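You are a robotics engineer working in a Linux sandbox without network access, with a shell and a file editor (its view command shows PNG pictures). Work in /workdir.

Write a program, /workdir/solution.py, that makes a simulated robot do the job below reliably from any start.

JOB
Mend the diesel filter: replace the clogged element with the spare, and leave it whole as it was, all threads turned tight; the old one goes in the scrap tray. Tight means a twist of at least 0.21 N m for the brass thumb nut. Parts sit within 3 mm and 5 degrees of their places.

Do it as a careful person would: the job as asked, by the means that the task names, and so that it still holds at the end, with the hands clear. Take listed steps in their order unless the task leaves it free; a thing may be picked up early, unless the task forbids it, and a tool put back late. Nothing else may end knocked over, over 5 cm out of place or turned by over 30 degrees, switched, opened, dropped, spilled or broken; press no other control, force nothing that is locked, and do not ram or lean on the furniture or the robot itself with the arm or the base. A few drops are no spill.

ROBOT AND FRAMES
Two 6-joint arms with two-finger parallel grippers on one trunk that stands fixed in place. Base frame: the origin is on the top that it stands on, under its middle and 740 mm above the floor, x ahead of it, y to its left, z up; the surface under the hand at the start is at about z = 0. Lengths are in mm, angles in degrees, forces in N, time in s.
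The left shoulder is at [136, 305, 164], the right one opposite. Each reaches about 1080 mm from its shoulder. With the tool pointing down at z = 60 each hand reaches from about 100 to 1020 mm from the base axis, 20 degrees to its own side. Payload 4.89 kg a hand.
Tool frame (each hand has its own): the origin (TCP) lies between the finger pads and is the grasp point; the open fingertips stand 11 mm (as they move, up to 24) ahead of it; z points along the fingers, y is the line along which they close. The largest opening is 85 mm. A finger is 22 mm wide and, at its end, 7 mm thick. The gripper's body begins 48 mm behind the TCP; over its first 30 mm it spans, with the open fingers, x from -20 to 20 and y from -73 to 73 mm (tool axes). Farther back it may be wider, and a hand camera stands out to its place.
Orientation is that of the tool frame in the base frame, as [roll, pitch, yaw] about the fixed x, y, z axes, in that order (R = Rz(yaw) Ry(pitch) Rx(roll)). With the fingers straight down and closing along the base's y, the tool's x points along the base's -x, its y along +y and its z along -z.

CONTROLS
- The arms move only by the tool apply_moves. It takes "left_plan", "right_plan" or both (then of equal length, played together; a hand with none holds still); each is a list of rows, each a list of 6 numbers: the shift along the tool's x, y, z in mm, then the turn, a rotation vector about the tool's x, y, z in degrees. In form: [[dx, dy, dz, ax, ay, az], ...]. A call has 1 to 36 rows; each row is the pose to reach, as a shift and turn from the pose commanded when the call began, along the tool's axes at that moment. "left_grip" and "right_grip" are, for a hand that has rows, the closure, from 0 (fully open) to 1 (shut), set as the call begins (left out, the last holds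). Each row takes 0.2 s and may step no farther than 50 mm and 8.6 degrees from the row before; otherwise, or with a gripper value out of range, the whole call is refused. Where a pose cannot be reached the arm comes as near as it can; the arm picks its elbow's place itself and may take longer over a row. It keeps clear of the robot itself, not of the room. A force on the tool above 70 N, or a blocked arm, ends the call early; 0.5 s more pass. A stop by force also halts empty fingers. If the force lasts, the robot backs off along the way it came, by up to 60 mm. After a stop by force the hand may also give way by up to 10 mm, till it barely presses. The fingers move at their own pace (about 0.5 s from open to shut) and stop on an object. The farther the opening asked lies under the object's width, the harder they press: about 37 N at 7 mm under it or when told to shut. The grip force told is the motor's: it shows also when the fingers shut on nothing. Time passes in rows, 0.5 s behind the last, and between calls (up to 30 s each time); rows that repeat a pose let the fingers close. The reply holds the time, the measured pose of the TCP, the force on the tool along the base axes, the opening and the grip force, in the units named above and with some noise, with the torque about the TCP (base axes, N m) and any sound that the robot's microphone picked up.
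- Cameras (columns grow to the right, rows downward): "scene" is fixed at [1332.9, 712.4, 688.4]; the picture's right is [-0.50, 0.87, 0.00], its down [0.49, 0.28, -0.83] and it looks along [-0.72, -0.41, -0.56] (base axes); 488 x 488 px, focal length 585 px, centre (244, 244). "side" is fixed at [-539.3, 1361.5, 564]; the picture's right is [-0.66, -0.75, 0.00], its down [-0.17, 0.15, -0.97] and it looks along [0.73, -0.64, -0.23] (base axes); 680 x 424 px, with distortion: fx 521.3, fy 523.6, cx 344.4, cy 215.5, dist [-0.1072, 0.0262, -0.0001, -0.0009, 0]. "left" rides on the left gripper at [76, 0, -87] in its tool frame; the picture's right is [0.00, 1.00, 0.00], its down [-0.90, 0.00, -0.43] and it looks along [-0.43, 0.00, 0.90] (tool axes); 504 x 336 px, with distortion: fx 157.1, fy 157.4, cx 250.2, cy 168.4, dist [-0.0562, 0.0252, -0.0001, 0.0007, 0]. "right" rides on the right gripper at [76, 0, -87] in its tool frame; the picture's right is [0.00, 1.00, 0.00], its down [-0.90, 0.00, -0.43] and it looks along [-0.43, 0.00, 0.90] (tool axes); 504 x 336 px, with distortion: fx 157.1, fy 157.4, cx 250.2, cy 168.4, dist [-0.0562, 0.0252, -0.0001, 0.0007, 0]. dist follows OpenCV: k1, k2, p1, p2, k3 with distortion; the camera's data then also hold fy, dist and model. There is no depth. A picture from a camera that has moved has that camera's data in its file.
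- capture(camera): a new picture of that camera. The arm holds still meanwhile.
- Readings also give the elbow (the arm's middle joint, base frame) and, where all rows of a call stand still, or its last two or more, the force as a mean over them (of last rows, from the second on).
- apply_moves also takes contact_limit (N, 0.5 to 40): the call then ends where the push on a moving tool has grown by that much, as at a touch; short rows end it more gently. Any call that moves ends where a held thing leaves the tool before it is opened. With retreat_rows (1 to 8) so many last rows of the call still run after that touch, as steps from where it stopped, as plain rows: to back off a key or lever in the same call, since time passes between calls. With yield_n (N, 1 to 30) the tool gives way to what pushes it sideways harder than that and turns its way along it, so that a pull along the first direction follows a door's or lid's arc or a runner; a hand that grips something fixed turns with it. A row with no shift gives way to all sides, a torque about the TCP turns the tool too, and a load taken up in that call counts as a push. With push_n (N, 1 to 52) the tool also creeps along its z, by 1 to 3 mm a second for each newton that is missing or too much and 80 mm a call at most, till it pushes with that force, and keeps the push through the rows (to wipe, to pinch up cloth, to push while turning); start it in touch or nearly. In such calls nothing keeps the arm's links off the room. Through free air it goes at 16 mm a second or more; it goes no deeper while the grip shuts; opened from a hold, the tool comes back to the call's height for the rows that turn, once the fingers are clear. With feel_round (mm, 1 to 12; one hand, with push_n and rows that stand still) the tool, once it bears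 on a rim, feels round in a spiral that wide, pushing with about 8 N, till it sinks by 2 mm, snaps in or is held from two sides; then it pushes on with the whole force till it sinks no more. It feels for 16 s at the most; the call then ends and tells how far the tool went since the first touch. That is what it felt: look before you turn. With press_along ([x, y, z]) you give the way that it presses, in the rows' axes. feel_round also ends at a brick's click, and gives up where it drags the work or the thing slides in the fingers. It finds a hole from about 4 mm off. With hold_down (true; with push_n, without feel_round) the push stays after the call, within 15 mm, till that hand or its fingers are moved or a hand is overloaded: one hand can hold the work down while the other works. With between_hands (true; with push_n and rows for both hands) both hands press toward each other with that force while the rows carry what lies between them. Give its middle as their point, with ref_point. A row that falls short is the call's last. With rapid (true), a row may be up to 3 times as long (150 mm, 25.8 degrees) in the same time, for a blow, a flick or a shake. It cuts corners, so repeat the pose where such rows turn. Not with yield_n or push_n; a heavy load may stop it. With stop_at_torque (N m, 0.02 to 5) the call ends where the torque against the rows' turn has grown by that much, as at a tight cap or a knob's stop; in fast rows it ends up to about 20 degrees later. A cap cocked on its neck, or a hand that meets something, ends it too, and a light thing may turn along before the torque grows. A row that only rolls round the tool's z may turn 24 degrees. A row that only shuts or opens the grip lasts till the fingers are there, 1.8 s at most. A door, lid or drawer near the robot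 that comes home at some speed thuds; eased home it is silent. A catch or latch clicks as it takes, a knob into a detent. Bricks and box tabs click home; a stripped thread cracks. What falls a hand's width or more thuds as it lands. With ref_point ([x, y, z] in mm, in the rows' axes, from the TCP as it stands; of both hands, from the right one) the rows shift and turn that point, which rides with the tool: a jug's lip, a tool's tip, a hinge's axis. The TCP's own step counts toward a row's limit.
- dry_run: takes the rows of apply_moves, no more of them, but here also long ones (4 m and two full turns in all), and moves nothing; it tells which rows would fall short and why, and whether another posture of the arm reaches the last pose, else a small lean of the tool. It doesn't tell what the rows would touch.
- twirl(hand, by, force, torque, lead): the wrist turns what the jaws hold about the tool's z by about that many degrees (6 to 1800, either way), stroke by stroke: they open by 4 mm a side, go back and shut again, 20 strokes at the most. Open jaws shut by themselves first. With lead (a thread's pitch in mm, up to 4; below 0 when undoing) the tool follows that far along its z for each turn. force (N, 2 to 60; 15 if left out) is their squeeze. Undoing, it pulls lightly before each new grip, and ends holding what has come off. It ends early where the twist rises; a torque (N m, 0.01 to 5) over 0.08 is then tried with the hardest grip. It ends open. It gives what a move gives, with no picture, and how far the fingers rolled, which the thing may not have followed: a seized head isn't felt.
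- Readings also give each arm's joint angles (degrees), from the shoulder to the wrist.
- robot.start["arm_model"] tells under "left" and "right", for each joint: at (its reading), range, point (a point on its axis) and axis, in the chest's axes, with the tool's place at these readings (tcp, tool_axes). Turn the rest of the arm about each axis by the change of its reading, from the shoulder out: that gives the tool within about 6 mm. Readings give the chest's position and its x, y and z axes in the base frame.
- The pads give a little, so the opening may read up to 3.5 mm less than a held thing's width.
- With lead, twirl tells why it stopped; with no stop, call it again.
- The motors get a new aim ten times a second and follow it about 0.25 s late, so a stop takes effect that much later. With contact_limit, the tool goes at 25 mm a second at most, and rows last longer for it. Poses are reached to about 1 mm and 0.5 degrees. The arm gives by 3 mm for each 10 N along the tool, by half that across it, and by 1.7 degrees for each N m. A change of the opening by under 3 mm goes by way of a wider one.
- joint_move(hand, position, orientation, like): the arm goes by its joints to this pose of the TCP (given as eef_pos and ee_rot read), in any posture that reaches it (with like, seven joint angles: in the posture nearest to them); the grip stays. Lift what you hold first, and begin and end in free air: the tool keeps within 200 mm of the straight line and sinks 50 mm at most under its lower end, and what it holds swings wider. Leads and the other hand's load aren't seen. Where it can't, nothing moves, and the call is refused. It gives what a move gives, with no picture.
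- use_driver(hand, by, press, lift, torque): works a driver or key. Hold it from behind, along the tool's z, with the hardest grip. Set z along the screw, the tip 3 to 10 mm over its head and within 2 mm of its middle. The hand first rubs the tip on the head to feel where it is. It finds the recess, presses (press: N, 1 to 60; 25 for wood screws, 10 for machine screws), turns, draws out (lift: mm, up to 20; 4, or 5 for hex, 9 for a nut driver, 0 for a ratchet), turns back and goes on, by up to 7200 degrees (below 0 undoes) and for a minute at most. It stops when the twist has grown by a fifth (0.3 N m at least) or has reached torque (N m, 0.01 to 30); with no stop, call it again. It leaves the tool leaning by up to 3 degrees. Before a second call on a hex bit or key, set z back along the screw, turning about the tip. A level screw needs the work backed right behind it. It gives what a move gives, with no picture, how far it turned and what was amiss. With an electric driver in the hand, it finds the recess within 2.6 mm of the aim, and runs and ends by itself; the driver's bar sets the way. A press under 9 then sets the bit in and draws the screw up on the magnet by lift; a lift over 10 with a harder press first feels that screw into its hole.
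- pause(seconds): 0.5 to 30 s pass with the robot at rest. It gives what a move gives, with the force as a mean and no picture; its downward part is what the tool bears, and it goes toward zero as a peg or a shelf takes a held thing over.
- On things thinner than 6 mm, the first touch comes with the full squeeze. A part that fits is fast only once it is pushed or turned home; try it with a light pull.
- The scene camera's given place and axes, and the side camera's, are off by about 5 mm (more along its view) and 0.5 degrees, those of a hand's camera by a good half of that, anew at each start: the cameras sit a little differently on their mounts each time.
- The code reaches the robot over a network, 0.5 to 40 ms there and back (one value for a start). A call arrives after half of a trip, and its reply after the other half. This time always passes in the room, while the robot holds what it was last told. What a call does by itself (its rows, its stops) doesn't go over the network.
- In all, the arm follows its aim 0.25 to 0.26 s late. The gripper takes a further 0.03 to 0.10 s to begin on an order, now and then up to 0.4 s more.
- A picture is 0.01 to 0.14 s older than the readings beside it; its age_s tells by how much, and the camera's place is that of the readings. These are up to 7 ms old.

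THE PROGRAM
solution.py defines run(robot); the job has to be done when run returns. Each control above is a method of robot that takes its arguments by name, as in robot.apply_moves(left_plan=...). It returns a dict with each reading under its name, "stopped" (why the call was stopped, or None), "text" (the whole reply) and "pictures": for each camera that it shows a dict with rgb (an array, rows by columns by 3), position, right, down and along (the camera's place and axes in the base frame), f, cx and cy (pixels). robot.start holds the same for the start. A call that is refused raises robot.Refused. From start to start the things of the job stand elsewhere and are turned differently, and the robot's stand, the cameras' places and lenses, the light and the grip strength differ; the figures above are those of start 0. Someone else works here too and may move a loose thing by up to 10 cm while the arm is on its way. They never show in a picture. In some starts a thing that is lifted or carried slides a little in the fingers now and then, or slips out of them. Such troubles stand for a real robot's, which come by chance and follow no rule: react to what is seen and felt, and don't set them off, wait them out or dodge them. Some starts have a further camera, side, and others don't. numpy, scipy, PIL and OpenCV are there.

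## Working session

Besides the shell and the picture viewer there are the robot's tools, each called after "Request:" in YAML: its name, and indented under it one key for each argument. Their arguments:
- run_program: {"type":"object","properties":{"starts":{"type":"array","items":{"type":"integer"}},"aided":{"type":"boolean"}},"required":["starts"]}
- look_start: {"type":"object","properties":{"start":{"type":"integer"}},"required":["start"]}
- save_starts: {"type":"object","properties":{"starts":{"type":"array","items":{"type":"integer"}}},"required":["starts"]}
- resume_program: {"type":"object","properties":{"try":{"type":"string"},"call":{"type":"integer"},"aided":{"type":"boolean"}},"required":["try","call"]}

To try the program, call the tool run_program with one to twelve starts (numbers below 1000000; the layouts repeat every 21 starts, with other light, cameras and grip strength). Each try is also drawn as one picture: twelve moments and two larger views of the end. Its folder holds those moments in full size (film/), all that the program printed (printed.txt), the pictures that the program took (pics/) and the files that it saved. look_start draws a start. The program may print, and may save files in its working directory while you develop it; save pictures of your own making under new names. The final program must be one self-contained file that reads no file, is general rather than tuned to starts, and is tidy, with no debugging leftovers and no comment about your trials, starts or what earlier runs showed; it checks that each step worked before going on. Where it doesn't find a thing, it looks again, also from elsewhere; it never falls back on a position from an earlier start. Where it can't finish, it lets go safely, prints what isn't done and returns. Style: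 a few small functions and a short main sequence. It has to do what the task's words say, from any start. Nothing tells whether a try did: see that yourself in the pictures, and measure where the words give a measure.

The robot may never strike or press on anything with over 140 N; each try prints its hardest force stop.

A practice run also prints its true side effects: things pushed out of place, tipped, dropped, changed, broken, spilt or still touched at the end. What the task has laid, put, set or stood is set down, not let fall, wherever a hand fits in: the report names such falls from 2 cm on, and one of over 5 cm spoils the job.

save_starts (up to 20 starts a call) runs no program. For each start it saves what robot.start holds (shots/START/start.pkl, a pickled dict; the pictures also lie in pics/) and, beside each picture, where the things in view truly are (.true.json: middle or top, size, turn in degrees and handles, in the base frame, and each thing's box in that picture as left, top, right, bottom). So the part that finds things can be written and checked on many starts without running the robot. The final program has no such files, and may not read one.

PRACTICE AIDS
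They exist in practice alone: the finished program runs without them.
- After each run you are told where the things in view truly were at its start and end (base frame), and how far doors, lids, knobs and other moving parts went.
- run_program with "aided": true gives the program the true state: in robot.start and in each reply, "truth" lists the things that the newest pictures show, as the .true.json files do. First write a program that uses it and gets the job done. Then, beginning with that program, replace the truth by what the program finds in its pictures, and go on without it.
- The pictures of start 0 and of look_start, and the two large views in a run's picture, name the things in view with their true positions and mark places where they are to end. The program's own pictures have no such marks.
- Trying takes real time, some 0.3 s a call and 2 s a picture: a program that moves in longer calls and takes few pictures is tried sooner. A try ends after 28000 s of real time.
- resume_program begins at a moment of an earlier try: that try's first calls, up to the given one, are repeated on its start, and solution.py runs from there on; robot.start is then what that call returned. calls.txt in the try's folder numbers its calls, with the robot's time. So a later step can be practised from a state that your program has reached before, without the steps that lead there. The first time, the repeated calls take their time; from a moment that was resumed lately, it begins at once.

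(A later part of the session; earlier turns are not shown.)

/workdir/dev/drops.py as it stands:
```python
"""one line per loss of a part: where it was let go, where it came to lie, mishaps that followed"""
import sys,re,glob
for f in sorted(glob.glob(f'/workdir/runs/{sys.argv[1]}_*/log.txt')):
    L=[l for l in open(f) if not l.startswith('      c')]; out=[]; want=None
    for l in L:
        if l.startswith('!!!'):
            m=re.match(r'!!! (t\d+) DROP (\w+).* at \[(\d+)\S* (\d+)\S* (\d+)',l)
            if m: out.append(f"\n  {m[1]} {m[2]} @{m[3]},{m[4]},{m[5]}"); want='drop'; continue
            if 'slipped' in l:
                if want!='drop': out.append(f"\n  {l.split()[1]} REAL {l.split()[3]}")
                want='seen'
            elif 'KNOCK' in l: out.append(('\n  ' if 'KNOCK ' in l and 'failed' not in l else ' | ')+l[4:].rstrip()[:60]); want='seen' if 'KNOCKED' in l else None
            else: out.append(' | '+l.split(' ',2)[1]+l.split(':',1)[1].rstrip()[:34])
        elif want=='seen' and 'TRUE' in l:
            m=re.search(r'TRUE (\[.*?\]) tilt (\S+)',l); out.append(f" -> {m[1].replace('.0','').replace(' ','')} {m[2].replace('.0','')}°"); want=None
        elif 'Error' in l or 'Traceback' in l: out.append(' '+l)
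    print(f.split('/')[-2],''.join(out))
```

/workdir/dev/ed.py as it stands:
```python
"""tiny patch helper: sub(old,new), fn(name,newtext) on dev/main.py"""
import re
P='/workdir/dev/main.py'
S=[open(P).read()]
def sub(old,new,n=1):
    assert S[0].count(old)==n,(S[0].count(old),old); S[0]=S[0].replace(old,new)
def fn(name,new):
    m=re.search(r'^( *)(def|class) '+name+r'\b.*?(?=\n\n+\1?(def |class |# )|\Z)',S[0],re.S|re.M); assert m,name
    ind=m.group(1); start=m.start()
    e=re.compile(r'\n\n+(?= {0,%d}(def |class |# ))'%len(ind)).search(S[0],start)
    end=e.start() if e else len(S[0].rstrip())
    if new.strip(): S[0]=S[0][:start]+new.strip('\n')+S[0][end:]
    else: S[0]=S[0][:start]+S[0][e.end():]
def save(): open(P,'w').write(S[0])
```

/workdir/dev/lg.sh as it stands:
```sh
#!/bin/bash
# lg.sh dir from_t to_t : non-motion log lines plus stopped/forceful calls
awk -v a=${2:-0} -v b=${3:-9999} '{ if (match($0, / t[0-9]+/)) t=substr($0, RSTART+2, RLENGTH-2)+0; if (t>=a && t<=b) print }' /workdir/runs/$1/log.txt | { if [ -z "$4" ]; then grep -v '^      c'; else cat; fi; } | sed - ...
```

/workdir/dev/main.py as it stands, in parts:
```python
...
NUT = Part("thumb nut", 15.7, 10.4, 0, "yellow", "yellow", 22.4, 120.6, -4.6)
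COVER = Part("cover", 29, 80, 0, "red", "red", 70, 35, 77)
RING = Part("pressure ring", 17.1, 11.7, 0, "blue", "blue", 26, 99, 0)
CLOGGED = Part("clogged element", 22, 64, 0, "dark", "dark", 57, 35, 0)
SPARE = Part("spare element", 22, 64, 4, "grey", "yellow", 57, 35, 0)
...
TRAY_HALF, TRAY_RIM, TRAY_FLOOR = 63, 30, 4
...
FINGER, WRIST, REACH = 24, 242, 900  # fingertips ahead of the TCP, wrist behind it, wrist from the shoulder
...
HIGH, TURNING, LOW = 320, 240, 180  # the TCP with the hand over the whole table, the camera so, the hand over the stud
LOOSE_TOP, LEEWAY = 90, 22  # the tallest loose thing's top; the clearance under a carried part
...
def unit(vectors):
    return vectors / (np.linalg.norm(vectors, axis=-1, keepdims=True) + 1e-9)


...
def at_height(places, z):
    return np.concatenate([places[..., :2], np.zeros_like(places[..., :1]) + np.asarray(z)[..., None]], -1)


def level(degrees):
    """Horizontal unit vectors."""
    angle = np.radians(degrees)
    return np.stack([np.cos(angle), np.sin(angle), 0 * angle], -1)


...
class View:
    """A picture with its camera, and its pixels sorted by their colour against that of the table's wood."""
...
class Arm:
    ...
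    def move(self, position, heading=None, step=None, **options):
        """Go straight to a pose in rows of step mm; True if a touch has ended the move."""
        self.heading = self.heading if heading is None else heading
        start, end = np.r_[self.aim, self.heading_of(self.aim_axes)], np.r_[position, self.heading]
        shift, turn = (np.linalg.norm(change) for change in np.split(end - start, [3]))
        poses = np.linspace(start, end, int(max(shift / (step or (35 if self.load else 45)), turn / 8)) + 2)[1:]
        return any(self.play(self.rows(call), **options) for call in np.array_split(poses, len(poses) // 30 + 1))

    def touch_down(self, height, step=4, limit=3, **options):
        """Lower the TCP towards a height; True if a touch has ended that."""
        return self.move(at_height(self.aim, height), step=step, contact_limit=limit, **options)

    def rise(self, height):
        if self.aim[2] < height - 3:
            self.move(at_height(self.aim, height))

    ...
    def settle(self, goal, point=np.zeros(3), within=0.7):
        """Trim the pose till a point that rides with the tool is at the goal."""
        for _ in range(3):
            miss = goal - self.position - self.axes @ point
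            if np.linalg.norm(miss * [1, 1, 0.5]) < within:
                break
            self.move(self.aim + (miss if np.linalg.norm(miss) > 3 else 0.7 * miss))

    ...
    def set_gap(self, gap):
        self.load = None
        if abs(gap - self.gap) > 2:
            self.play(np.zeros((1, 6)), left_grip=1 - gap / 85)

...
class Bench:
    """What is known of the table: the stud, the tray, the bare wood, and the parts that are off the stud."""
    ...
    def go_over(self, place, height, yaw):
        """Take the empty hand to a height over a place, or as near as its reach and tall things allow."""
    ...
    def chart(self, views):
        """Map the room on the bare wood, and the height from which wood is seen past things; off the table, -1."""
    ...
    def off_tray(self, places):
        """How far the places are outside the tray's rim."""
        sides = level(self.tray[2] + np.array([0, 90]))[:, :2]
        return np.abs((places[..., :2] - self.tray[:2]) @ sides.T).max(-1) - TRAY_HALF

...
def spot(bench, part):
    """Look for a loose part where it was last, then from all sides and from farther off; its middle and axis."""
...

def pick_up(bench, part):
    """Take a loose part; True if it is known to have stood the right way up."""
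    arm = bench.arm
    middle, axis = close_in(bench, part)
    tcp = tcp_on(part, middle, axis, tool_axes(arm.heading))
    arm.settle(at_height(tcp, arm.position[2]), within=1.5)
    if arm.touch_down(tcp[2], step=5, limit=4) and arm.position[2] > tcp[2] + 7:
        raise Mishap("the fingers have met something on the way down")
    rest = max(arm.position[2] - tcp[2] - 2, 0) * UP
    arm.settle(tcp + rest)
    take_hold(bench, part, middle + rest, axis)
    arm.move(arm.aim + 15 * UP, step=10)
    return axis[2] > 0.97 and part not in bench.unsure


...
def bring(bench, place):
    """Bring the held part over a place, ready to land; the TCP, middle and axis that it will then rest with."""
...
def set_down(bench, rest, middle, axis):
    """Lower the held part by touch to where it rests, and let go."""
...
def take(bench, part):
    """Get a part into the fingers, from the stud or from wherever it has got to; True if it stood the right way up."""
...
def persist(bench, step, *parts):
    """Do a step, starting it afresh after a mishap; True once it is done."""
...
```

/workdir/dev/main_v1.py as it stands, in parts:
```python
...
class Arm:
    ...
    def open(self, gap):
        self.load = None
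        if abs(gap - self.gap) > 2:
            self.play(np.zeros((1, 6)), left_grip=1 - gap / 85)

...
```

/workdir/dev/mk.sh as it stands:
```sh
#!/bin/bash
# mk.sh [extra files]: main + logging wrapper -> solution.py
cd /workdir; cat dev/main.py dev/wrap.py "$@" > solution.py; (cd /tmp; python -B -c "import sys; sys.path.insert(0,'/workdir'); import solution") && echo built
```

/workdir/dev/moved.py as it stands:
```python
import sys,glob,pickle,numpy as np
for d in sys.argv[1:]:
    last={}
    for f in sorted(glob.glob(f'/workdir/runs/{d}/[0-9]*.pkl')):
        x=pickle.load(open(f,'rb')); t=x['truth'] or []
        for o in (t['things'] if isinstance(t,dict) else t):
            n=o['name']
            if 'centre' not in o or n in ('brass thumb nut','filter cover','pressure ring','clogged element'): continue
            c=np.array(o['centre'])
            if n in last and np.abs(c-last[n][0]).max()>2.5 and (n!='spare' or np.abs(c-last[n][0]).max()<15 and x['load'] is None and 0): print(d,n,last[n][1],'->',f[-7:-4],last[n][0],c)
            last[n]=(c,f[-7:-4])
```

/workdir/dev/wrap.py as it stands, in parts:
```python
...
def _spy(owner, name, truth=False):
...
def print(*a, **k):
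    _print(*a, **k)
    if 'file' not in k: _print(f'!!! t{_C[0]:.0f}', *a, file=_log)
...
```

Request:
run_program:
  starts: [128,130,133,135,137,139]
  aided: true

```text
start 128: the program ran to its end; ended at 427 s after 340 calls; force stops 0; side effects: none; picture: runs/028_start128/film.png
truly, at the start (base frame, mm): spare middle [827.0, 450.0, 32.0], turned -113.0 degrees; filter cover middle [830.0, 320.0, 76.0], turned -180.0 degrees; brass thumb nut middle [830.0, 320.0, 124.0], turned -180.0 degrees; scrap tray top [619.0, 379.0, 4.0], turned -28.0 degrees; model boat leaflet middle [469.0, -20.0, 133.0], turned -90.0 degrees; fuse box leaflet middle [820.0, -81.0, 133.0], turned 0.0 degrees; cabin roof middle [322.0, -20.0, 21.0], turned -90.0 degrees; roof rest middle [322.0, -20.0, 6.0], turned -90.0 degrees; large orange fuse middle [624.0, -265.0, 23.0], turned -90.0 degrees; diesel filter leaflet middle [860.0, 135.0, 133.0], turned -179.0 degrees; scrap tray middle [619.0, 379.0, 15.0], turned 152.0 degrees; large blue fuse middle [624.0, -305.0, 23.0], turned -90.0 degrees
truly, at the end (base frame, mm): spare middle [829.0, 320.0, 67.0], turned -110.0 degrees; filter cover middle [830.0, 320.0, 76.0], turned -179.0 degrees; brass thumb nut middle [830.0, 320.0, 131.0], turned 100.0 degrees; clogged element middle [617.0, 371.0, 36.0], turned 180.0 degrees; scrap tray top [619.0, 379.0, 4.0], turned -28.0 degrees; model boat leaflet middle [469.0, -20.0, 133.0], turned -90.0 degrees; diesel filter leaflet middle [860.0, 135.0, 133.0], turned -179.0 degrees; scrap tray middle [619.0, 379.0, 15.0], turned 152.0 degrees; fuse box leaflet middle [820.0, -81.0, 133.0], turned 0.0 degrees; cabin roof middle [322.0, -20.0,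 21.0], turned -90.0 degrees; roof rest middle [322.0, -20.0, 6.0], turned -90.0 degrees; large orange fuse middle [624.0, -265.0, 23.0], turned -90.0 degrees; large blue fuse middle [624.0, -305.0, 23.0], turned -90.0 degrees
truly, parts that move: nutcracker lever turns from 0 (shut) to 76 (open) degrees: -0 at the start, -0 to -0 on the way, -0 at the end
put_aside pressure ring: it slipped out of the fingers

start 130: the program ran to its end; ended at 672 s after 555 calls; force stops 0; side effects: none; picture: runs/028_start130/film.png
truly, at the start (base frame, mm): spare middle [947.0, 404.0, 32.0], turned 32.0 degrees; filter cover middle [830.0, 320.0, 76.0], turned -180.0 degrees; brass thumb nut middle [830.0, 320.0, 124.0], turned -180.0 degrees; scrap tray top [661.0, 384.0, 4.0], turned -34.0 degrees; model boat leaflet middle [469.0, -20.0, 133.0], turned -90.0 degrees; scrap tray middle [661.0, 384.0, 15.0], turned 146.0 degrees; cabin roof middle [322.0, -20.0, 21.0], turned -90.0 degrees; blue cabin middle [290.0, 390.0, 17.0], turned -90.0 degrees
truly, at the end (base frame, mm): spare middle [829.0, 320.0, 67.0], turned 56.0 degrees; filter cover middle [829.0, 320.0, 76.0], turned -179.0 degrees; brass thumb nut middle [830.0, 320.0, 131.0], turned 100.0 degrees; clogged element middle [662.0, 384.0, 36.0], turned -180.0 degrees; scrap tray top [661.0, 384.0, 4.0], turned -34.0 degrees; diesel filter leaflet middle [851.0, 147.0, 133.0], turned 179.0 degrees; model boat leaflet middle [469.0, -20.0, 133.0], turned -90.0 degrees; scrap tray middle [661.0, 384.0, 15.0], turned 146.0 degrees; cabin roof middle [322.0, -20.0, 21.0], turned -90.0 degrees
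put_aside thumb nut: it slipped out of the fingers
put_aside cover: it slipped out of the fingers
put_aside pressure ring: it slipped out of the fingers
scrap clogged element: it slipped out of the fingers
fit cover: it slipped out of the fingers

start 133: the program ran to its end; ended at 986 s after 790 calls; force stops 0; side effects: none; picture: runs/028_start133/film.png
truly, at the start (base frame, mm): spare middle [951.0, 391.0, 32.0], turned -131.0 degrees; filter cover middle [830.0, 320.0, 76.0], turned -180.0 degrees; brass thumb nut middle [830.0, 320.0, 124.0], turned -180.0 degrees; scrap tray top [634.0, 333.0, 4.0], turned 2.0 degrees; model boat leaflet middle [469.0, -20.0, 133.0], turned -90.0 degrees; fuse box leaflet middle [820.0, -81.0, 133.0], turned 0.0 degrees; blue cabin middle [290.0, 390.0, 17.0], turned -90.0 degrees; diesel filter leaflet middle [840.0, 131.0, 133.0], turned 180.0 degrees; cabin roof middle [322.0, -20.0, 21.0], turned -90.0 degrees; roof rest middle [322.0, -20.0, 6.0], turned -90.0 degrees; large orange fuse middle [624.0, -265.0, 23.0], turned -90.0 degrees; red cabin middle [290.0, 280.0, 21.0], turned -90.0 degrees; scrap tray middle [634.0, 333.0, 15.0], turned -178.0 degrees; large blue fuse middle [624.0, -305.0, 23.0], turned -90.0 degrees
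truly, at the end (base frame, mm): spare middle [829.0, 320.0, 67.0], turned -132.0 degrees; filter cover middle [829.0, 320.0, 76.0], turned 177.0 degrees; brass thumb nut middle [830.0, 320.0, 131.0], turned 104.0 degrees; clogged element middle [634.0, 332.0, 36.0], turned 175.0 degrees; scrap tray top [627.0, 332.0, 4.0], turned -2.0 degrees; model boat leaflet middle [469.0, -20.0, 133.0], turned -90.0 degrees; diesel filter leaflet middle [841.0, 129.0, 133.0], turned -180.0 degrees; scrap tray middle [627.0, 332.0, 15.0], turned 178.0 degrees; fuse box leaflet middle [820.0, -81.0, 133.0], turned 0.0 degrees; cabin roof middle [322.0, -20.0, 21.0], turned -90.0 degrees; roof rest middle [322.0, -20.0, 6.0], turned -90.0 degrees; large orange fuse middle [624.0, -265.0, 23.0], turned -90.0 degrees; large blue fuse middle [624.0, -305.0, 23.0], turned -90.0 degrees
put_aside thumb nut: it slipped out of the fingers
fit pressure ring: it slipped out of the fingers
fit cover: it slipped out of the fingers
screw_down thumb nut: it slipped out of the fingers
screw_down thumb nut: it slipped out of the fingers
screw_down thumb nut: it slipped out of the fingers

start 135: the program ran to its end; ended at 606 s after 484 calls; force stops 0; side effects: diesel clogged was dropped, not set down; picture: runs/028_start135/film.png
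truly, at the start (base frame, mm): spare middle [954.0, 388.0, 32.0], turned 12.0 degrees; filter cover middle [830.0, 320.0, 76.0], turned -180.0 degrees; brass thumb nut middle [830.0, 320.0, 124.0], turned -180.0 degrees; scrap tray top [653.0, 360.0, 4.0], turned 10.0 degrees; model boat leaflet middle [469.0, -20.0, 133.0], turned -90.0 degrees; fuse box leaflet middle [820.0, -81.0, 133.0], turned 0.0 degrees; large orange fuse middle [624.0, -265.0, 23.0], turned -90.0 degrees; blue cabin middle [290.0, 390.0, 17.0], turned -90.0 degrees; cabin roof middle [322.0, -20.0, 21.0], turned -90.0 degrees; large blue fuse middle [624.0, -305.0, 23.0], turned -90.0 degrees; roof rest middle [322.0, -20.0, 6.0], turned -90.0 degrees; red cabin middle [290.0, 280.0, 21.0], turned -90.0 degrees
truly, at the end (base frame, mm): spare middle [830.0, 320.0, 67.0], turned 13.0 degrees; filter cover middle [830.0, 320.0, 76.0], turned 180.0 degrees; brass thumb nut middle [698.0, 330.0, 12.0], turned -5.0 degrees; clogged element middle [647.0, 363.0, 36.0], turned -174.0 degrees; scrap tray top [652.0, 361.0, 4.0], turned 10.0 degrees; model boat leaflet middle [469.0, -20.0, 133.0], turned -90.0 degrees; scrap tray middle [652.0, 361.0, 15.0], turned -170.0 degrees; diesel filter leaflet middle [856.0, 144.0, 133.0], turned -179.0 degrees; fuse box leaflet middle [820.0, -81.0, 133.0], turned 0.0 degrees; large orange fuse middle [624.0, -265.0, 23.0], turned -90.0 degrees; cabin roof middle [322.0, -20.0, 21.0], turned -90.0 degrees; large blue fuse middle [624.0, -305.0, 23.0], turned -90.0 degrees; roof rest middle [322.0, -20.0, 6.0], turned -90.0 degrees
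truly, parts that move: nutcracker lever turns from 0 (shut) to 76 (open) degrees: -0 at the start, -0 to -0 on the way, -0 at the end
scrap clogged element: it slipped out of the fingers
fit cover: it slipped out of the fingers
screw_down thumb nut: it slipped out of the fingers
screw_down thumb nut: the fingers have met something on the way down
screw_down thumb nut: the fingers have met something on the way down
screw_down thumb nut: the fingers have met something on the way down
screw_down thumb nut: the fingers have met something on the way down
screw_down thumb nut: the fingers have met something on the way down
screw_down thumb nut: the fingers have met something on the way down
screw_down thumb nut: the fingers have met something on the way down
screw_down thumb nut: the fingers have met something on the way down
screw_down thumb nut: the fingers have met something on the way down
Not done: screw down thumb nut

start 137: the program ran to its end; ended at 642 s after 526 calls; force stops 0; side effects: none; picture: runs/028_start137/film.png
truly, at the start (base frame, mm): spare middle [969.0, 344.0, 32.0], turned -80.0 degrees; filter cover middle [830.0, 320.0, 76.0], turned -180.0 degrees; brass thumb nut middle [830.0, 320.0, 124.0], turned -180.0 degrees; scrap tray top [642.0, 354.0, 4.0], turned -10.0 degrees; model boat leaflet middle [469.0, -20.0, 133.0], turned -90.0 degrees; cabin roof middle [322.0, -20.0, 21.0], turned -90.0 degrees; roof rest middle [322.0, -20.0, 6.0], turned -90.0 degrees; model hull middle [205.0, -20.0, 26.0], turned -90.0 degrees; scrap tray middle [642.0, 354.0, 15.0], turned 170.0 degrees; blue cabin middle [290.0, 390.0, 17.0], turned -90.0 degrees; red cabin middle [290.0, 280.0, 21.0], turned -90.0 degrees
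truly, at the end (base frame, mm): spare middle [830.0, 320.0, 67.0], turned -65.0 degrees; filter cover middle [829.0, 319.0, 76.0], turned -180.0 degrees; brass thumb nut middle [830.0, 320.0, 131.0], turned -49.0 degrees; clogged element middle [637.0, 353.0, 25.0], turned -61.0 degrees; scrap tray top [642.0, 354.0, 4.0], turned -10.0 degrees; model boat leaflet middle [469.0, -20.0, 133.0], turned -90.0 degrees; diesel filter leaflet middle [814.0, 134.0, 133.0], turned 179.0 degrees; cabin roof middle [322.0, -20.0, 21.0], turned -90.0 degrees; scrap tray middle [642.0, 354.0, 15.0], turned 170.0 degrees; roof rest middle [322.0, -20.0, 6.0], turned -90.0 degrees; model hull middle [205.0, -20.0, 26.0], turned -90.0 degrees; red cabin middle [290.0, 280.0, 21.0], turned -90.0 degrees
truly, parts that move: nutcracker lever turns from 0 (shut) to 76 (open) degrees: -0 at the start, -0 to -0 on the way, -0 at the end
scrap clogged element: it slipped out of the fingers
screw_down thumb nut: it slipped out of the fingers

start 139: the program ran to its end; ended at 515 s after 424 calls; force stops 0; side effects: none; picture: runs/028_start139/film.png
truly, at the start (base frame, mm): spare middle [1025.0, 357.0, 32.0], turned -125.0 degrees; filter cover middle [830.0, 320.0, 76.0], turned -180.0 degrees; brass thumb nut middle [830.0, 320.0, 124.0], turned -180.0 degrees; scrap tray top [623.0, 355.0, 4.0], turned -1.0 degrees; model boat leaflet middle [469.0, -20.0, 133.0], turned -90.0 degrees; cabin roof middle [322.0, -20.0, 21.0], turned -90.0 degrees; blue cabin middle [290.0, 390.0, 17.0], turned -90.0 degrees; roof rest middle [322.0, -20.0, 6.0], turned -90.0 degrees
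truly, at the end (base frame, mm): spare middle [830.0, 319.0, 67.0], turned -134.0 degrees; filter cover middle [831.0, 320.0, 76.0], turned 176.0 degrees; brass thumb nut middle [830.0, 320.0, 131.0], turned 104.0 degrees; clogged element middle [624.0, 360.0, 36.0], turned -180.0 degrees; scrap tray top [619.0, 363.0, 4.0], turned -3.0 degrees; diesel filter leaflet middle [865.0, 134.0, 133.0], turned 179.0 degrees; model boat leaflet middle [469.0, -20.0, 133.0], turned -90.0 degrees; scrap tray middle [619.0, 363.0, 15.0], turned 177.0 degrees; cabin roof middle [322.0, -20.0, 21.0], turned -90.0 degrees; roof rest middle [322.0, -20.0, 6.0], turned -90.0 degrees
truly, parts that move: nutcracker lever turns from 0 (shut) to 76 (open) degrees: -0 at the start, -0 to -0 on the way, -0 at the end; candle drawer slides from 0 (shut) to 335 (open) mm: 0 at the start, 0 to 0 on the way, 0 at the end; kitchen scale tare button slides from 0 (shut) to 2 (open) mm: -0 at the start, -0 to -0 on the way, -0 at the end
put_aside pressure ring: it slipped out of the fingers
put_aside pressure ring: the fingers have met something on the way down
fit spare element: it slipped out of the fingers
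fit pressure ring: it slipped out of the fingers
```

```bash
cd /workdir; python dev/drops.py 028; python dev/moved.py $(ls runs | grep ^028)
```

```text
028_start128 
  t190 pressure @740,437,53 -> [742,438,6] 0°
028_start130 
  t130 thumb @526,279,31 -> [526,280,8] 0°
  t204 cover @827,435,155 -> [827,436,41] 0°
  t271 pressure @624,317,182 -> [605,304,6] 0°
  t340 clogged @662,382,63 -> [662,382,36] 0°
  t552 cover @826,436,169 -> [824,436,41] 0°
028_start133 
  t119 thumb @761,314,180 -> [717,246,8] 180°
  t329 pressure @766,338,182
  t409 cover @825,435,140 -> [455,281,113] 90°
  t524 thumb @454,302,66 -> [453,285,16] 90°
  t618 REAL thumb -> [445,279,8] 180°
  t726 REAL thumb -> [356,297,8] 180°
028_start135 
  t214 clogged @680,354,213 -> [677,354,36] 0°
  t353 cover @831,319,162 -> [830,320,76] 0°
  t390 thumb @704,317,178 -> [699,329,12] 180° | t418 the fingers have met something on | t436 the fingers have met something on | t454 the fingers have met something on | t481 the fingers have met something on | t511 the fingers have met something on | t544 the fingers have met something on | t564 the fingers have met something on | t584 the fingers have met something on | t601 the fingers have met something on | t606 screw down thumb nut
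028_start137 
  t214 clogged @765,329,212 -> [752,374,24] 95°
  t393 thumb @565,293,175 -> [570,225,8] 180°
028_start139 
  t186 pressure @595,378,181 -> [593,379,10] 0° | t216 the fingers have met something on
  t299 spare @1020,356,127 -> [1030,368,32] 0°
  t384 pressure @470,414,146 -> [470,406,6] 0°
028_start133 scrap tray 014 -> 015 [634. 333.  15.] [627. 332.  15.]
028_start139 scrap tray 027 -> 028 [623. 355.  15.] [619. 363.  15.]
```

```bash
cd /workdir; dev/lg.sh 028_start135 170 260 | cut -c1-150; echo ...; dev/lg.sh 028_start135 400 610 | cut -c1-150 | head -50
```

```text
20 t172 feel_top  -> 110.80
20 t172 feel_on_stud pressure -> 99.10 TRUE [830, 320, 105] tilt 0
20 t178 free_spot pressure -> [502.1 436]
20 t178 best_heading pressure -> (0 0.30)
21 t181 find_slide pressure -> (0.54 [-0.1 -0.5 -0 -0]) TRUE [502, 438, 163] tilt 0
22 t190 search pressure -> (0.61 [503.4 437.5 5.9] [-0 -0 1]) TRUE [503, 438, 6] tilt 0
23 t203 feel_top  -> 98.60
23 t203 feel_on_stud clogged -> 34.60 TRUE [830, 320, 67] tilt 0
23 t212 best_heading clogged -> (0 0.10)
!!! t214 DROP clogged element at [680.7 354.3 213.1] [0 0.1]
!!! t217 scrap clogged element: it slipped out of the fingers
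26 t225 search clogged -> (0.32 [675.6 354.2 36] [0 0 1]) TRUE [677, 354, 36] tilt 0
29 t232 search clogged -> (0.46 [676.2 354.2 36] [0 0 1]) TRUE [677, 354, 36] tilt 0
29 t232 propped_pose clogged -> (0.46 [676.2 354 37.7] [0 0 1]) TRUE [677, 354, 36] tilt 0
29 t232 spot clogged -> ([676.2 354.2 36] [0 0 1]) TRUE [677, 354, 36] tilt 0
29 t232 best_heading clogged -> (-30 0)
30 t248 best_heading clogged -> (-30 -0.20)
31 t249 find_slide clogged -> (0.57 [2.7 -0.3 -0.2 -2.3]) TRUE [652, 360, 57] tilt 0
32 t249 find_tray clogged -> (0.64 [652.7 360.2 11])
33 t256 find_tray  -> (0.81 [651.2 360.2 9.5])
33 t256 search clogged -> (0.64 [651.8 359.6 36] [-0 0 1]) TRUE [652, 360, 36] tilt 0
...
50 t401 search thumb -> (0.58 [699.8 328.1 13.8] [0 0 1]) TRUE [699, 329, 12] tilt 180
53 t408 search thumb -> (0.58 [698.8 328.9 13.8] [-0 0 1]) TRUE [699, 329, 12] tilt 180
53 t408 spot thumb -> ([698.8 328.9 13.8] [-0 0 1]) TRUE [699, 329, 12] tilt 180
53 t408 best_heading thumb -> (-75 -5)
!!! t418 screw_down thumb nut: the fingers have met something on the way down
55 t424 search thumb -> (0.58 [698.5 329 13.8] [-0 -0 1]) TRUE [699, 329, 12] tilt 180
55 t424 spot thumb -> ([698.5 329 13.8] [-0 -0 1]) TRUE [699, 329, 12] tilt 180
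55 t424 best_heading thumb -> (105 5)
!!! t436 screw_down thumb nut: the fingers have met something on the way down
57 t442 search thumb -> (0.57 [698 328.6 13.8] [-0 -0 1]) TRUE [699, 329, 12] tilt 180
57 t442 spot thumb -> ([698 328.6 13.8] [-0 -0 1]) TRUE [699, 329, 12] tilt 180
57 t442 best_heading thumb -> (0 -25)
!!! t454 screw_down thumb nut: the fingers have met something on the way down
59 t459 search thumb -> (0.58 [697.9 330.2 13.8] [-0 -0 1]) TRUE [699, 330, 12] tilt 180
59 t459 spot thumb -> ([697.9 330.2 13.8] [-0 -0 1]) TRUE [699, 330, 12] tilt 180
59 t459 best_heading thumb -> (-30 0)
61 t471 search thumb -> (0.56 [697.6 330.1 13.8] [-0 -0 1]) TRUE [699, 330, 12] tilt 180
61 t471 spot thumb -> ([697.6 330.1 13.8] [-0 -0 1]) TRUE [699, 330, 12] tilt 180
61 t471 best_heading thumb -> (-30 0)
!!! t481 screw_down thumb nut: the fingers have met something on the way down
63 t485 search thumb -> (0.58 [697.9 330.2 13.8] [-0 -0 1]) TRUE [699, 330, 12] tilt 180
63 t485 spot thumb -> ([697.9 330.2 13.8] [-0 -0 1]) TRUE [699, 330, 12] tilt 180
63 t485 best_heading thumb -> (-30 20)
65 t499 search thumb -> (0.57 [697.8 330.1 13.8] [-0 -0 1]) TRUE [699, 330, 12] tilt 180
65 t499 spot thumb -> ([697.8 330.1 13.8] [-0 -0 1]) TRUE [699, 330, 12] tilt 180
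65 t499 best_heading thumb -> (-30 20)
!!! t511 screw_down thumb nut: the fingers have met something on the way down
67 t516 search thumb -> (0.62 [697.8 329.8 13.8] [-0 -0 1]) TRUE [698, 329, 12] tilt 180
67 t516 spot thumb -> ([697.8 329.8 13.8] [-0 -0 1]) TRUE [698, 329, 12] tilt 180
67 t516 best_heading thumb -> (-60 15)
69 t532 search thumb -> (0.62 [697.7 329.2 13.8] [-0 -0 1]) TRUE [698, 329, 12] tilt 180
69 t532 spot thumb -> ([697.7 329.2 13.8] [-0 -0 1]) TRUE [698, 329, 12] tilt 180
69 t532 best_heading thumb -> (-60 15)
!!! t544 screw_down thumb nut: the fingers have met something on the way down
71 t550 search thumb -> (0.62 [697.3 329.3 13.8] [-0 -0 1]) TRUE [698, 329, 12] tilt 180
71 t550 spot thumb -> ([697.3 329.3 13.8] [-0 -0 1]) TRUE [698, 329, 12] tilt 180
71 t550 best_heading thumb -> (120 -15)
!!! t564 screw_down thumb nut: the fingers have met something on the way down
73 t572 search thumb -> (0.59 [697.5 329.2 13.8] [-0 -0 1]) TRUE [698, 329, 12] tilt 180
73 t572 spot thumb -> ([697.5 329.2 13.8] [-0 -0 1]) TRUE [698, 329, 12] tilt 180
73 t572 best_heading thumb -> (30 -30)
!!! t584 screw_down thumb nut: the fingers have met something on the way down
75 t589 search thumb -> (0.58 [697.1 329.3 13.8] [-0 -0 1]) TRUE [698, 329, 12] tilt 180
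75 t589 spot thumb -> ([697.1 329.3 13.8] [-0 -0 1]) TRUE [698, 329, 12] tilt 180
75 t589 best_heading thumb -> (-30 -20)
!!! t601 screw_down thumb nut: the fingers have met something on the way down
!!! t606 Not done: screw down thumb nut
```

```bash
cd /workdir; ls runs/028_start135 | grep -v pkl; for r in $(ls runs | cut -c1-3 | sort -u | awk '$1>=10'); do python dev/drops.py $r 2>/dev/null | awk '/^0/{d=$1} /clogged/{print d, $0}'; done | cut -c1-150; dev/lg.sh 028_start135 205 258 all | cut -c1-150
```

```text
calls.txt
film
film.png
log.txt
pics
printed.txt
solution.py
014_start9   t177 REAL clogged -> [830,320,67] 0° | t274 it is not on its seat | t464 it has gone tight above its seat | t480 it has gone tight above 
018_start25   t269 thumb @559,284,47 | t278 put aside thumb nut | t278 put aside cover | t278 put aside pressure ring | t278 scrap clogged element | t
019_start38   t290 clogged @831,320,206 -> [830,320,67] 0°
019_start38   t310 clogged @753,343,224 -> [769,328,46] 70° | t388 it is not where it seems to be | t437 it is not where it seems to be | t470 the fin
019_start39   t363 clogged @724,325,222
019_start42   t148 cover @622,385,239 -> [27,1081,-710] 90° | t185 it is nowhere to be seen | t219 it is nowhere to be seen | t252 it is nowhere to be
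019_start43   t300 clogged @639,323,174 -> [640,324,36] 0°
020_start46   t126 thumb @757,309,133 -> [326,358,16] 90° | t177 the fingers have met something on | t196 the fingers have met something on | t216 the
020_start47   t232 pressure @782,331,154 -> [914,472,16] 90° | t264 it is nowhere to be seen | t292 it is nowhere to be seen | t320 it is nowhere to b
020_start48   t125 thumb @794,328,178 -> [-170,-428,-724] 90° | t187 stopped in row 3 (left hand): the | t202 the arm fell short | t204 the arm fell s
020_start52   t343 clogged @632,348,103 -> [638,353,36] 0°
020_start57   t281 clogged @701,358,106 -> [699,365,36] 0°
024_start84   t210 REAL clogged -> [830,320,67] 0°
028_start130   t340 clogged @662,382,63 -> [662,382,36] 0°
028_start135   t214 clogged @680,354,213 -> [677,354,36] 0°
028_start137   t214 clogged @765,329,212 -> [752,374,24] 95°
c140 t206.2 n9 [-0.1 0.3 40.6 -0 -0 -0] {cl: 5} at [829.9 319.3 91.1] F[0 0.1 0.2] Tz 0 gap 66.3/0  
c141 t207 n1 [-0.1 0.5 -0.6 0 0 -0]  at [829.4 320.4 91.9] F[0.2 0.1 0.4] Tz -0.02 gap 66.3/0  
c142 t207.7 n1 [-0.5 -0.3 -0.1 0 0 0]  at [830.7 319.7 92] F[-0.5 0 0] Tz 0.01 gap 66.3/0.1  
c143 t208.4 n1 [0.4 0.2 -0 0 0 0]  at [830.6 319.7 92.1] F[0.7 0.4 -0.1] Tz -0.02 gap 66.3/0  
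c144 t209.4 n1 [0 0 0 0 0 0] {g0.63} at [830.6 319.7 92.3] F[0.3 0.3 1] Tz 0 gap 44/37.3  
c145 t211.7 n9 [0.1 -0.4 -98.3 0 0 0] {yield_n: 3} at [830 319.6 190.7] F[-0.4 0.1 -1] Tz 0.01 gap 44/37  
23 t212 best_heading clogged -> (0 0.10)
c146 t212.5 n1 [-0 0 -22.4 0 0.1 0]  at [831.1 319.1 213.4] F[-0.7 -0.1 -1.3] Tz 0.01 gap 44/36.7  
c147 t214 n5 [148.5 33.9 -0 -0 -0.1 -0]  at [680.7 354.3 213.1] F[-0.1 0.6 0.3] Tz 0.01 gap 44/37  
!!! t214 DROP clogged element at [680.7 354.3 213.1] [0 0.1]
c148 t215.3 n1 [29.7 6.8 -0 -0 -0 -0] {g0.34} at [650.9 361.8 212.4] F[-0.3 -0.8 0] Tz -0.02 gap 56/0  
c149 t216.6 n3 [0 0 0 0 0 0] {g0.63} at [650.9 361.8 212.4] F[0.7 -0.1 -0.7] Tz -0.06 gap 30.7/0  
!!! t217 scrap clogged element: it slipped out of the fingers
c150 t217.7 n1 [0 0 0 0 0 0] {left_grip: 0} at [650.9 361.8 212.3] F[0.3 -0.5 0.3] Tz -0.02 gap 84.8/0  
c151 t218.5 n1 [-0 0 -27.6 0 -0 0]  at [650.7 361.5 240.5] F[0 -0.7 0.6] Tz -0.03 gap 84.8/0  
c152 t219.4 n2 [-0.1 0 -80 -0 0.1 0]  at [652 361.1 322.1] F[0.2 -0.5 -0.1] Tz 0.01 gap 84.8/0.1  
c153 t220.1 n1 [0 0 0 0 0 -7.3]  at [651.9 361 322.2] F[0 -0.5 -0.1] Tz -0.02 gap 84.8/0.1  
c155 t221.9 n6 [0 0 0 0 0 119.8]  at [651.8 360.7 321.3] F[-0.3 -0.1 -0.2] Tz -0.02 gap 84.8/0  
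c157 t224.7 n11 [0 0 0 0 0 -240.2]  at [651.8 360.7 320.8] F[0.4 0 0.5] Tz -0.02 gap 84.8/0  
26 t225 search clogged -> (0.32 [675.6 354.2 36] [0 0 1]) TRUE [677, 354, 36] tilt 0
c159 t227.9 n2 [21.2 -14.9 80 -0 -0 -0]  at [678 351.9 241] F[0.6 0.8 0.1] Tz -0.01 gap 84.8/0.1  
c160 t228.6 n1 [0 0 0 0 0 1.4]  at [677.8 352 241] F[0.8 0.2 -0.2] Tz 0.03 gap 84.8/0.1  
c162 t230.4 n6 [0 0 0 0 0 120.1]  at [677.2 352.8 240.6] F[-0.8 0.3 -0.7] Tz -0.01 gap 84.8/0  
c164 t232.2 n6 [0 0 0 0 0 119.6]  at [676.9 352.7 241] F[0.3 -0.2 0.7] Tz -0.01 gap 84.8/0.1  
29 t232 search clogged -> (0.46 [676.2 354.2 36] [0 0 1]) TRUE [677, 354, 36] tilt 0
29 t232 propped_pose clogged -> (0.46 [676.2 354 37.7] [0 0 1]) TRUE [677, 354, 36] tilt 0
29 t232 spot clogged -> ([676.2 354.2 36] [0 0 1]) TRUE [677, 354, 36] tilt 0
29 t232 best_heading clogged -> (-30 0)
c166 t237.4 n1 [0 0 0 0 0 0] {g0.22} at [676.9 352.7 241] F[-0.1 0.5 0.5] Tz 0 gap 65.8/0  
c167 t240.1 n11 [0.2 0.5 -0 -0 -0 -83.4]  at [676.8 352.7 240.4] F[0.4 0.2 -0.1] Tz 0 gap 65.8/0  
c168 t241.2 n3 [0 -0 124 0 -0 0]  at [674.5 352.6 118] F[-0.3 0.1 0.1] Tz -0.04 gap 65.8/0.1  
c170 t242 n1 [-0.9 1.6 0 0 0 0]  at [676.8 354 117.9] F[0.7 0 -0.5] Tz -0.01 gap 65.8/0  
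c171 t245 n12 [0 0 55 0 0 0] {cl: 4} at [678.7 354.6 60.8] F[-1 -0.1 0.4] Tz 0.01 gap 65.8/0.1  
c172 t245.7 n1 [0.9 -1.1 -0.1 0 0 0]  at [677 353.9 60.9] F[-0.7 1 0] Tz 0.01 gap 65.8/0  
c173 t246.6 n1 [0 0 0 0 0 0] {g0.63} at [677.2 353.8 62.2] F[-0.1 0.1 3.1] Tz 0 gap 44.2/37.1  
c174 t247.6 n2 [-0 -0 -15 0 0 0]  at [677.1 353.9 76.7] F[0.3 -0.2 -0.8] Tz -0.01 gap 44.2/36.9  
30 t248 best_heading clogged -> (-30 -0.20)
c175 t248.4 n1 [-0 -0 -6.8 0 0 0]  at [676.8 353.8 83.8] F[0.4 0.2 -0.9] Tz 0.01 gap 44.2/36.9  
c176 t249.1 n1 [24.5 -7.8 -0 -0 0.2 0]  at [653.1 359.3 83.1] F[0.9 0.5 -1.3] Tz -0.01 gap 44.2/36.8  
31 t249 find_slide clogged -> (0.57 [2.7 -0.3 -0.2 -2.3]) TRUE [652, 360, 57] tilt 0
32 t249 find_tray clogged -> (0.64 [652.7 360.2 11])
c179 t250.6 n3 [-0 -0 14.1 0 0 0] {cl: 3} at [651.6 359.4 69] F[0.5 0 -0.5] Tz 0.02 gap 44.2/36.4  
c180 t252.3 n25 [-0.2 0 48 -0 -0 0] {cl: 3} at [652.3 359.3 62.2] F[-0.1 -0.4 0.4] Tz -0.01 gap 44.2/36.9 STOP 6 
c181 t253.2 n1 [0 0 0 0 0 0] {g0.22} at [652.3 359.3 62.2] F[0.1 0.1 0] Tz 0.04 gap 66.3/0.2  
c182 t254.3 n3 [0.4 0.2 -117.8 0.1 0 -0.4]  at [652.7 360.1 181.6] F[0.8 -0.5 0] Tz 0.03 gap 66.3/0.2  
c183 t255.7 n4 [0.1 1 0 0.1 -0.2 -30]  at [653.9 360.5 180.3] F[1 0.1 -0.3] Tz 0.01 gap 66.3/0.1  
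33 t256 find_tray  -> (0.81 [651.2 360.2 9.5])
33 t256 search clogged -> (0.64 [651.8 359.6 36] [-0 0 1]) TRUE [652, 360, 36] tilt 0
c185 t258.1 n1 [0 0 0 0 0 0] {left_grip: 0} at [653.9 360.5 180.3] F[-0.5 -0.5 0.4] Tz 0.03 gap 84.7/0.1  
c186 t258.9 n1 [-0 -0 -44 -0 -0 -0]  at [653.7 360.5 225.6] F[-0.2 -0.3 -0.6] Tz 0.01 gap 84.7/0.1  
```

```bash
cd /workdir; awk '$2>=216 && $2<=218 || $2>=246 && $2<=248 || $2>=258 && $2<=259 || $2>=407 && $2<=409' runs/028_start135/calls.txt | tr '\n' ';'; printf 'def run(robot):\n    robot.pause(seconds=1)\n' > solution.py
```

```text
153 216.6 s apply_moves;154 217.7 s apply_moves;178 246.6 s apply_moves;179 247.6 s apply_moves;180 247.6 s dry_run;191 258.1 s apply_moves;192 258.9 s apply_moves;317 408.2 s apply_moves;318 408.3 s capture;
```

Request:
resume_program:
  try: "028_start135"
  call: 192
  aided: true

```text
start 135: the program ran to its end; ended at 260 s after 1 calls; force stops 0; side effects: diesel clogged was dropped, not set down; picture: runs/029_start135/film.png
truly, at the start (base frame, mm): spare middle [954.0, 388.0, 32.0], turned 12.0 degrees; filter cover middle [830.0, 320.0, 76.0], turned -180.0 degrees; brass thumb nut middle [830.0, 320.0, 124.0], turned -180.0 degrees; scrap tray top [653.0, 360.0, 4.0], turned 10.0 degrees; model boat leaflet middle [469.0, -20.0, 133.0], turned -90.0 degrees; fuse box leaflet middle [820.0, -81.0, 133.0], turned 0.0 degrees; large orange fuse middle [624.0, -265.0, 23.0], turned -90.0 degrees; blue cabin middle [290.0, 390.0, 17.0], turned -90.0 degrees; cabin roof middle [322.0, -20.0, 21.0], turned -90.0 degrees; large blue fuse middle [624.0, -305.0, 23.0], turned -90.0 degrees; roof rest middle [322.0, -20.0, 6.0], turned -90.0 degrees; red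 cabin middle [290.0, 280.0, 21.0], turned -90.0 degrees
truly, at the end (base frame, mm): spare middle [954.0, 388.0, 32.0], turned 12.0 degrees; pressure ring middle [503.0, 438.0, 6.0], turned 180.0 degrees; filter cover middle [827.0, 436.0, 41.0], turned 180.0 degrees; brass thumb nut middle [478.0, 315.0, 8.0], turned 104.0 degrees; clogged element middle [652.0, 360.0, 36.0], turned 180.0 degrees; scrap tray top [653.0, 360.0, 4.0], turned 10.0 degrees; scrap tray middle [653.0, 360.0, 15.0], turned -170.0 degrees; model boat leaflet middle [469.0, -20.0, 133.0], turned -90.0 degrees; diesel filter leaflet middle [856.0, 144.0, 133.0], turned -179.0 degrees; fuse box leaflet middle [820.0, -81.0, 133.0], turned 0.0 degrees; large orange fuse middle [624.0, -265.0, 23.0], turned -90.0 degrees; cabin roof middle [322.0, -20.0, 21.0], turned -90.0 degrees; large blue fuse middle [624.0, -305.0, 23.0], turned -90.0 degrees; roof rest middle [322.0, -20.0, 6.0], turned -90.0 degrees; blue cabin middle [290.0, 390.0, 17.0], turned -90.0 degrees; red cabin middle [290.0, 280.0, 21.0], turned -90.0 degrees
```

```bash
cd /workdir; cp dev/main.py dev/main_v6.py; cat > /tmp/p8.py <<'EOF'
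import sys; sys.path.insert(0,'/workdir/dev')
from ed import *
sub('''def pick_up(bench, part):
''','''def drag_inward(bench, middle):
    """Draw a part from the tray's walls towards its middle, under the shut fingertips."""
    arm = bench.arm
    bench.go_over(middle, LOW, 0)
    arm.set_gap(0)
    arm.move(at_height(middle, LOOSE_TOP + FINGER))
    arm.settle(at_height(middle, arm.position[2]), within=1.5)
    if arm.touch_down(TRAY_FLOOR + FINGER + 5, step=5):
        arm.move(arm.aim + 30 * unit(at_height(bench.tray - middle, 0)), step=4, push_n=5)
    arm.rise(LOW)


def pick_up(bench, part):
''')
sub('''    if arm.touch_down(tcp[2], step=5, limit=4) and arm.position[2] > tcp[2] + 7:
''','''    if arm.touch_down(tcp[2], step=5, limit=4) and arm.position[2] > tcp[2] + 7:
        if -35 < bench.off_tray(middle) < 0 and middle[2] < TRAY_RIM + 4:
            drag_inward(bench, middle)
''')
save()
EOF
python /tmp/p8.py
cat > dev/restore.py <<'EOF'

def restore(robot, d, n):
    """development: a Bench as it was at picture n of an earlier try"""
    load = lambda n: pickle.load(open(f'/workdir/runs/{d}/{n:03d}.pkl', 'rb'))
    if 'arm_model' not in robot.start:
        robot.start.update({'arm_model': {'left': {'point': [[60, 420, 0]]}}, 'chest position': [0, 0, 164]})
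    b = Bench(robot); st = load(n)['state']; parts = {p.name: p for p in (NUT, COVER, RING, CLOGGED, SPARE)}
    for k, v in st.items(): setattr(b, k, {parts[a]: q for a, q in v.items()} if k in ('places', 'axes') else v)
    b.room, b.skyline = pickle.load(open(f'/workdir/runs/{d}/chart.pkl', 'rb'))
    b.earlier = [View(load(k)['pic'], b.wood, b.mount) for k in range(3, 9)]
    return b
EOF
cat > dev/e10.py <<'EOF'
_spy(None, 'feel_top'); _spy(None, 'drag_inward')
def _run(robot):
    b = restore(robot, '028_start135', 53); b.unsure.add(NUT)
    print(persist(b, fit, NUT))
    # the same on upright parts: lay the nut in the tray by a wall, and drag it
    take(b, NUT); place = b.tray[:2] + 38 * level(b.tray[2] + 90)[:2]
    set_down(b, *bring(b, place)); middle, axis = spot(b, NUT); drag_inward(b, middle); print(middle, spot(b, NUT))
EOF
dev/mk.sh dev/restore.py dev/e10.py
```

```text
built
```

Request:
resume_program:
  try: "028_start135"
  call: 318
  aided: true

```text
start 135: the program ran to its end; ended at 659 s after 192 calls; force stops 0; side effects: diesel clogged was dropped, not set down; picture: runs/030_start135/film.png
truly, at the start (base frame, mm): spare middle [954.0, 388.0, 32.0], turned 12.0 degrees; filter cover middle [830.0, 320.0, 76.0], turned -180.0 degrees; brass thumb nut middle [830.0, 320.0, 124.0], turned -180.0 degrees; scrap tray top [653.0, 360.0, 4.0], turned 10.0 degrees; model boat leaflet middle [469.0, -20.0, 133.0], turned -90.0 degrees; fuse box leaflet middle [820.0, -81.0, 133.0], turned 0.0 degrees; large orange fuse middle [624.0, -265.0, 23.0], turned -90.0 degrees; blue cabin middle [290.0, 390.0, 17.0], turned -90.0 degrees; cabin roof middle [322.0, -20.0, 21.0], turned -90.0 degrees; large blue fuse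 middle [624.0, -305.0, 23.0], turned -90.0 degrees; roof rest middle [322.0, -20.0, 6.0], turned -90.0 degrees; red cabin middle [290.0, 280.0, 21.0], turned -90.0 degrees
truly, at the end (base frame, mm): spare middle [830.0, 320.0, 67.0], turned 13.0 degrees; pressure ring middle [830.0, 320.0, 105.0], turned 180.0 degrees; filter cover middle [830.0, 320.0, 76.0], turned 180.0 degrees; brass thumb nut middle [645.0, 396.0, 12.0], turned 93.0 degrees; clogged element middle [628.0, 330.0, 36.0], turned -174.0 degrees; scrap tray top [647.0, 357.0, 4.0], turned 15.0 degrees; scrap tray middle [647.0, 357.0, 15.0], turned -165.0 degrees; model boat leaflet middle [469.0, -20.0, 133.0], turned -90.0 degrees; diesel filter leaflet middle [856.0, 144.0, 133.0], turned -179.0 degrees; fuse box leaflet middle [820.0, -81.0, 133.0], turned 0.0 degrees; blue cabin middle [290.0, 390.0, 17.0], turned -90.0 degrees; large orange fuse middle [624.0, -265.0, 23.0], turned -90.0 degrees; red cabin middle [290.0, 280.0, 21.0], turned -90.0 degrees; cabin roof middle [322.0, -20.0, 21.0], turned -90.0 degrees; large blue fuse middle [624.0, -305.0, 23.0], turned -90.0 degrees; roof rest middle [322.0, -20.0, 6.0], turned -90.0 degrees
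truly, parts that move: nutcracker lever turns from 0 (shut) to 76 (open) degrees: -0 at the start, -0 to -0 on the way, -0 at the end
fit thumb nut: it slipped out of the fingers
fit thumb nut: the fingers have met something on the way down
True
[645.68581976 396.21027823  13.7999999 ] (array([646.11304147, 396.03701364,  13.79999991]), array([-4.83669715e-10,  4.87400312e-10,  1.00000000e+00]))
```

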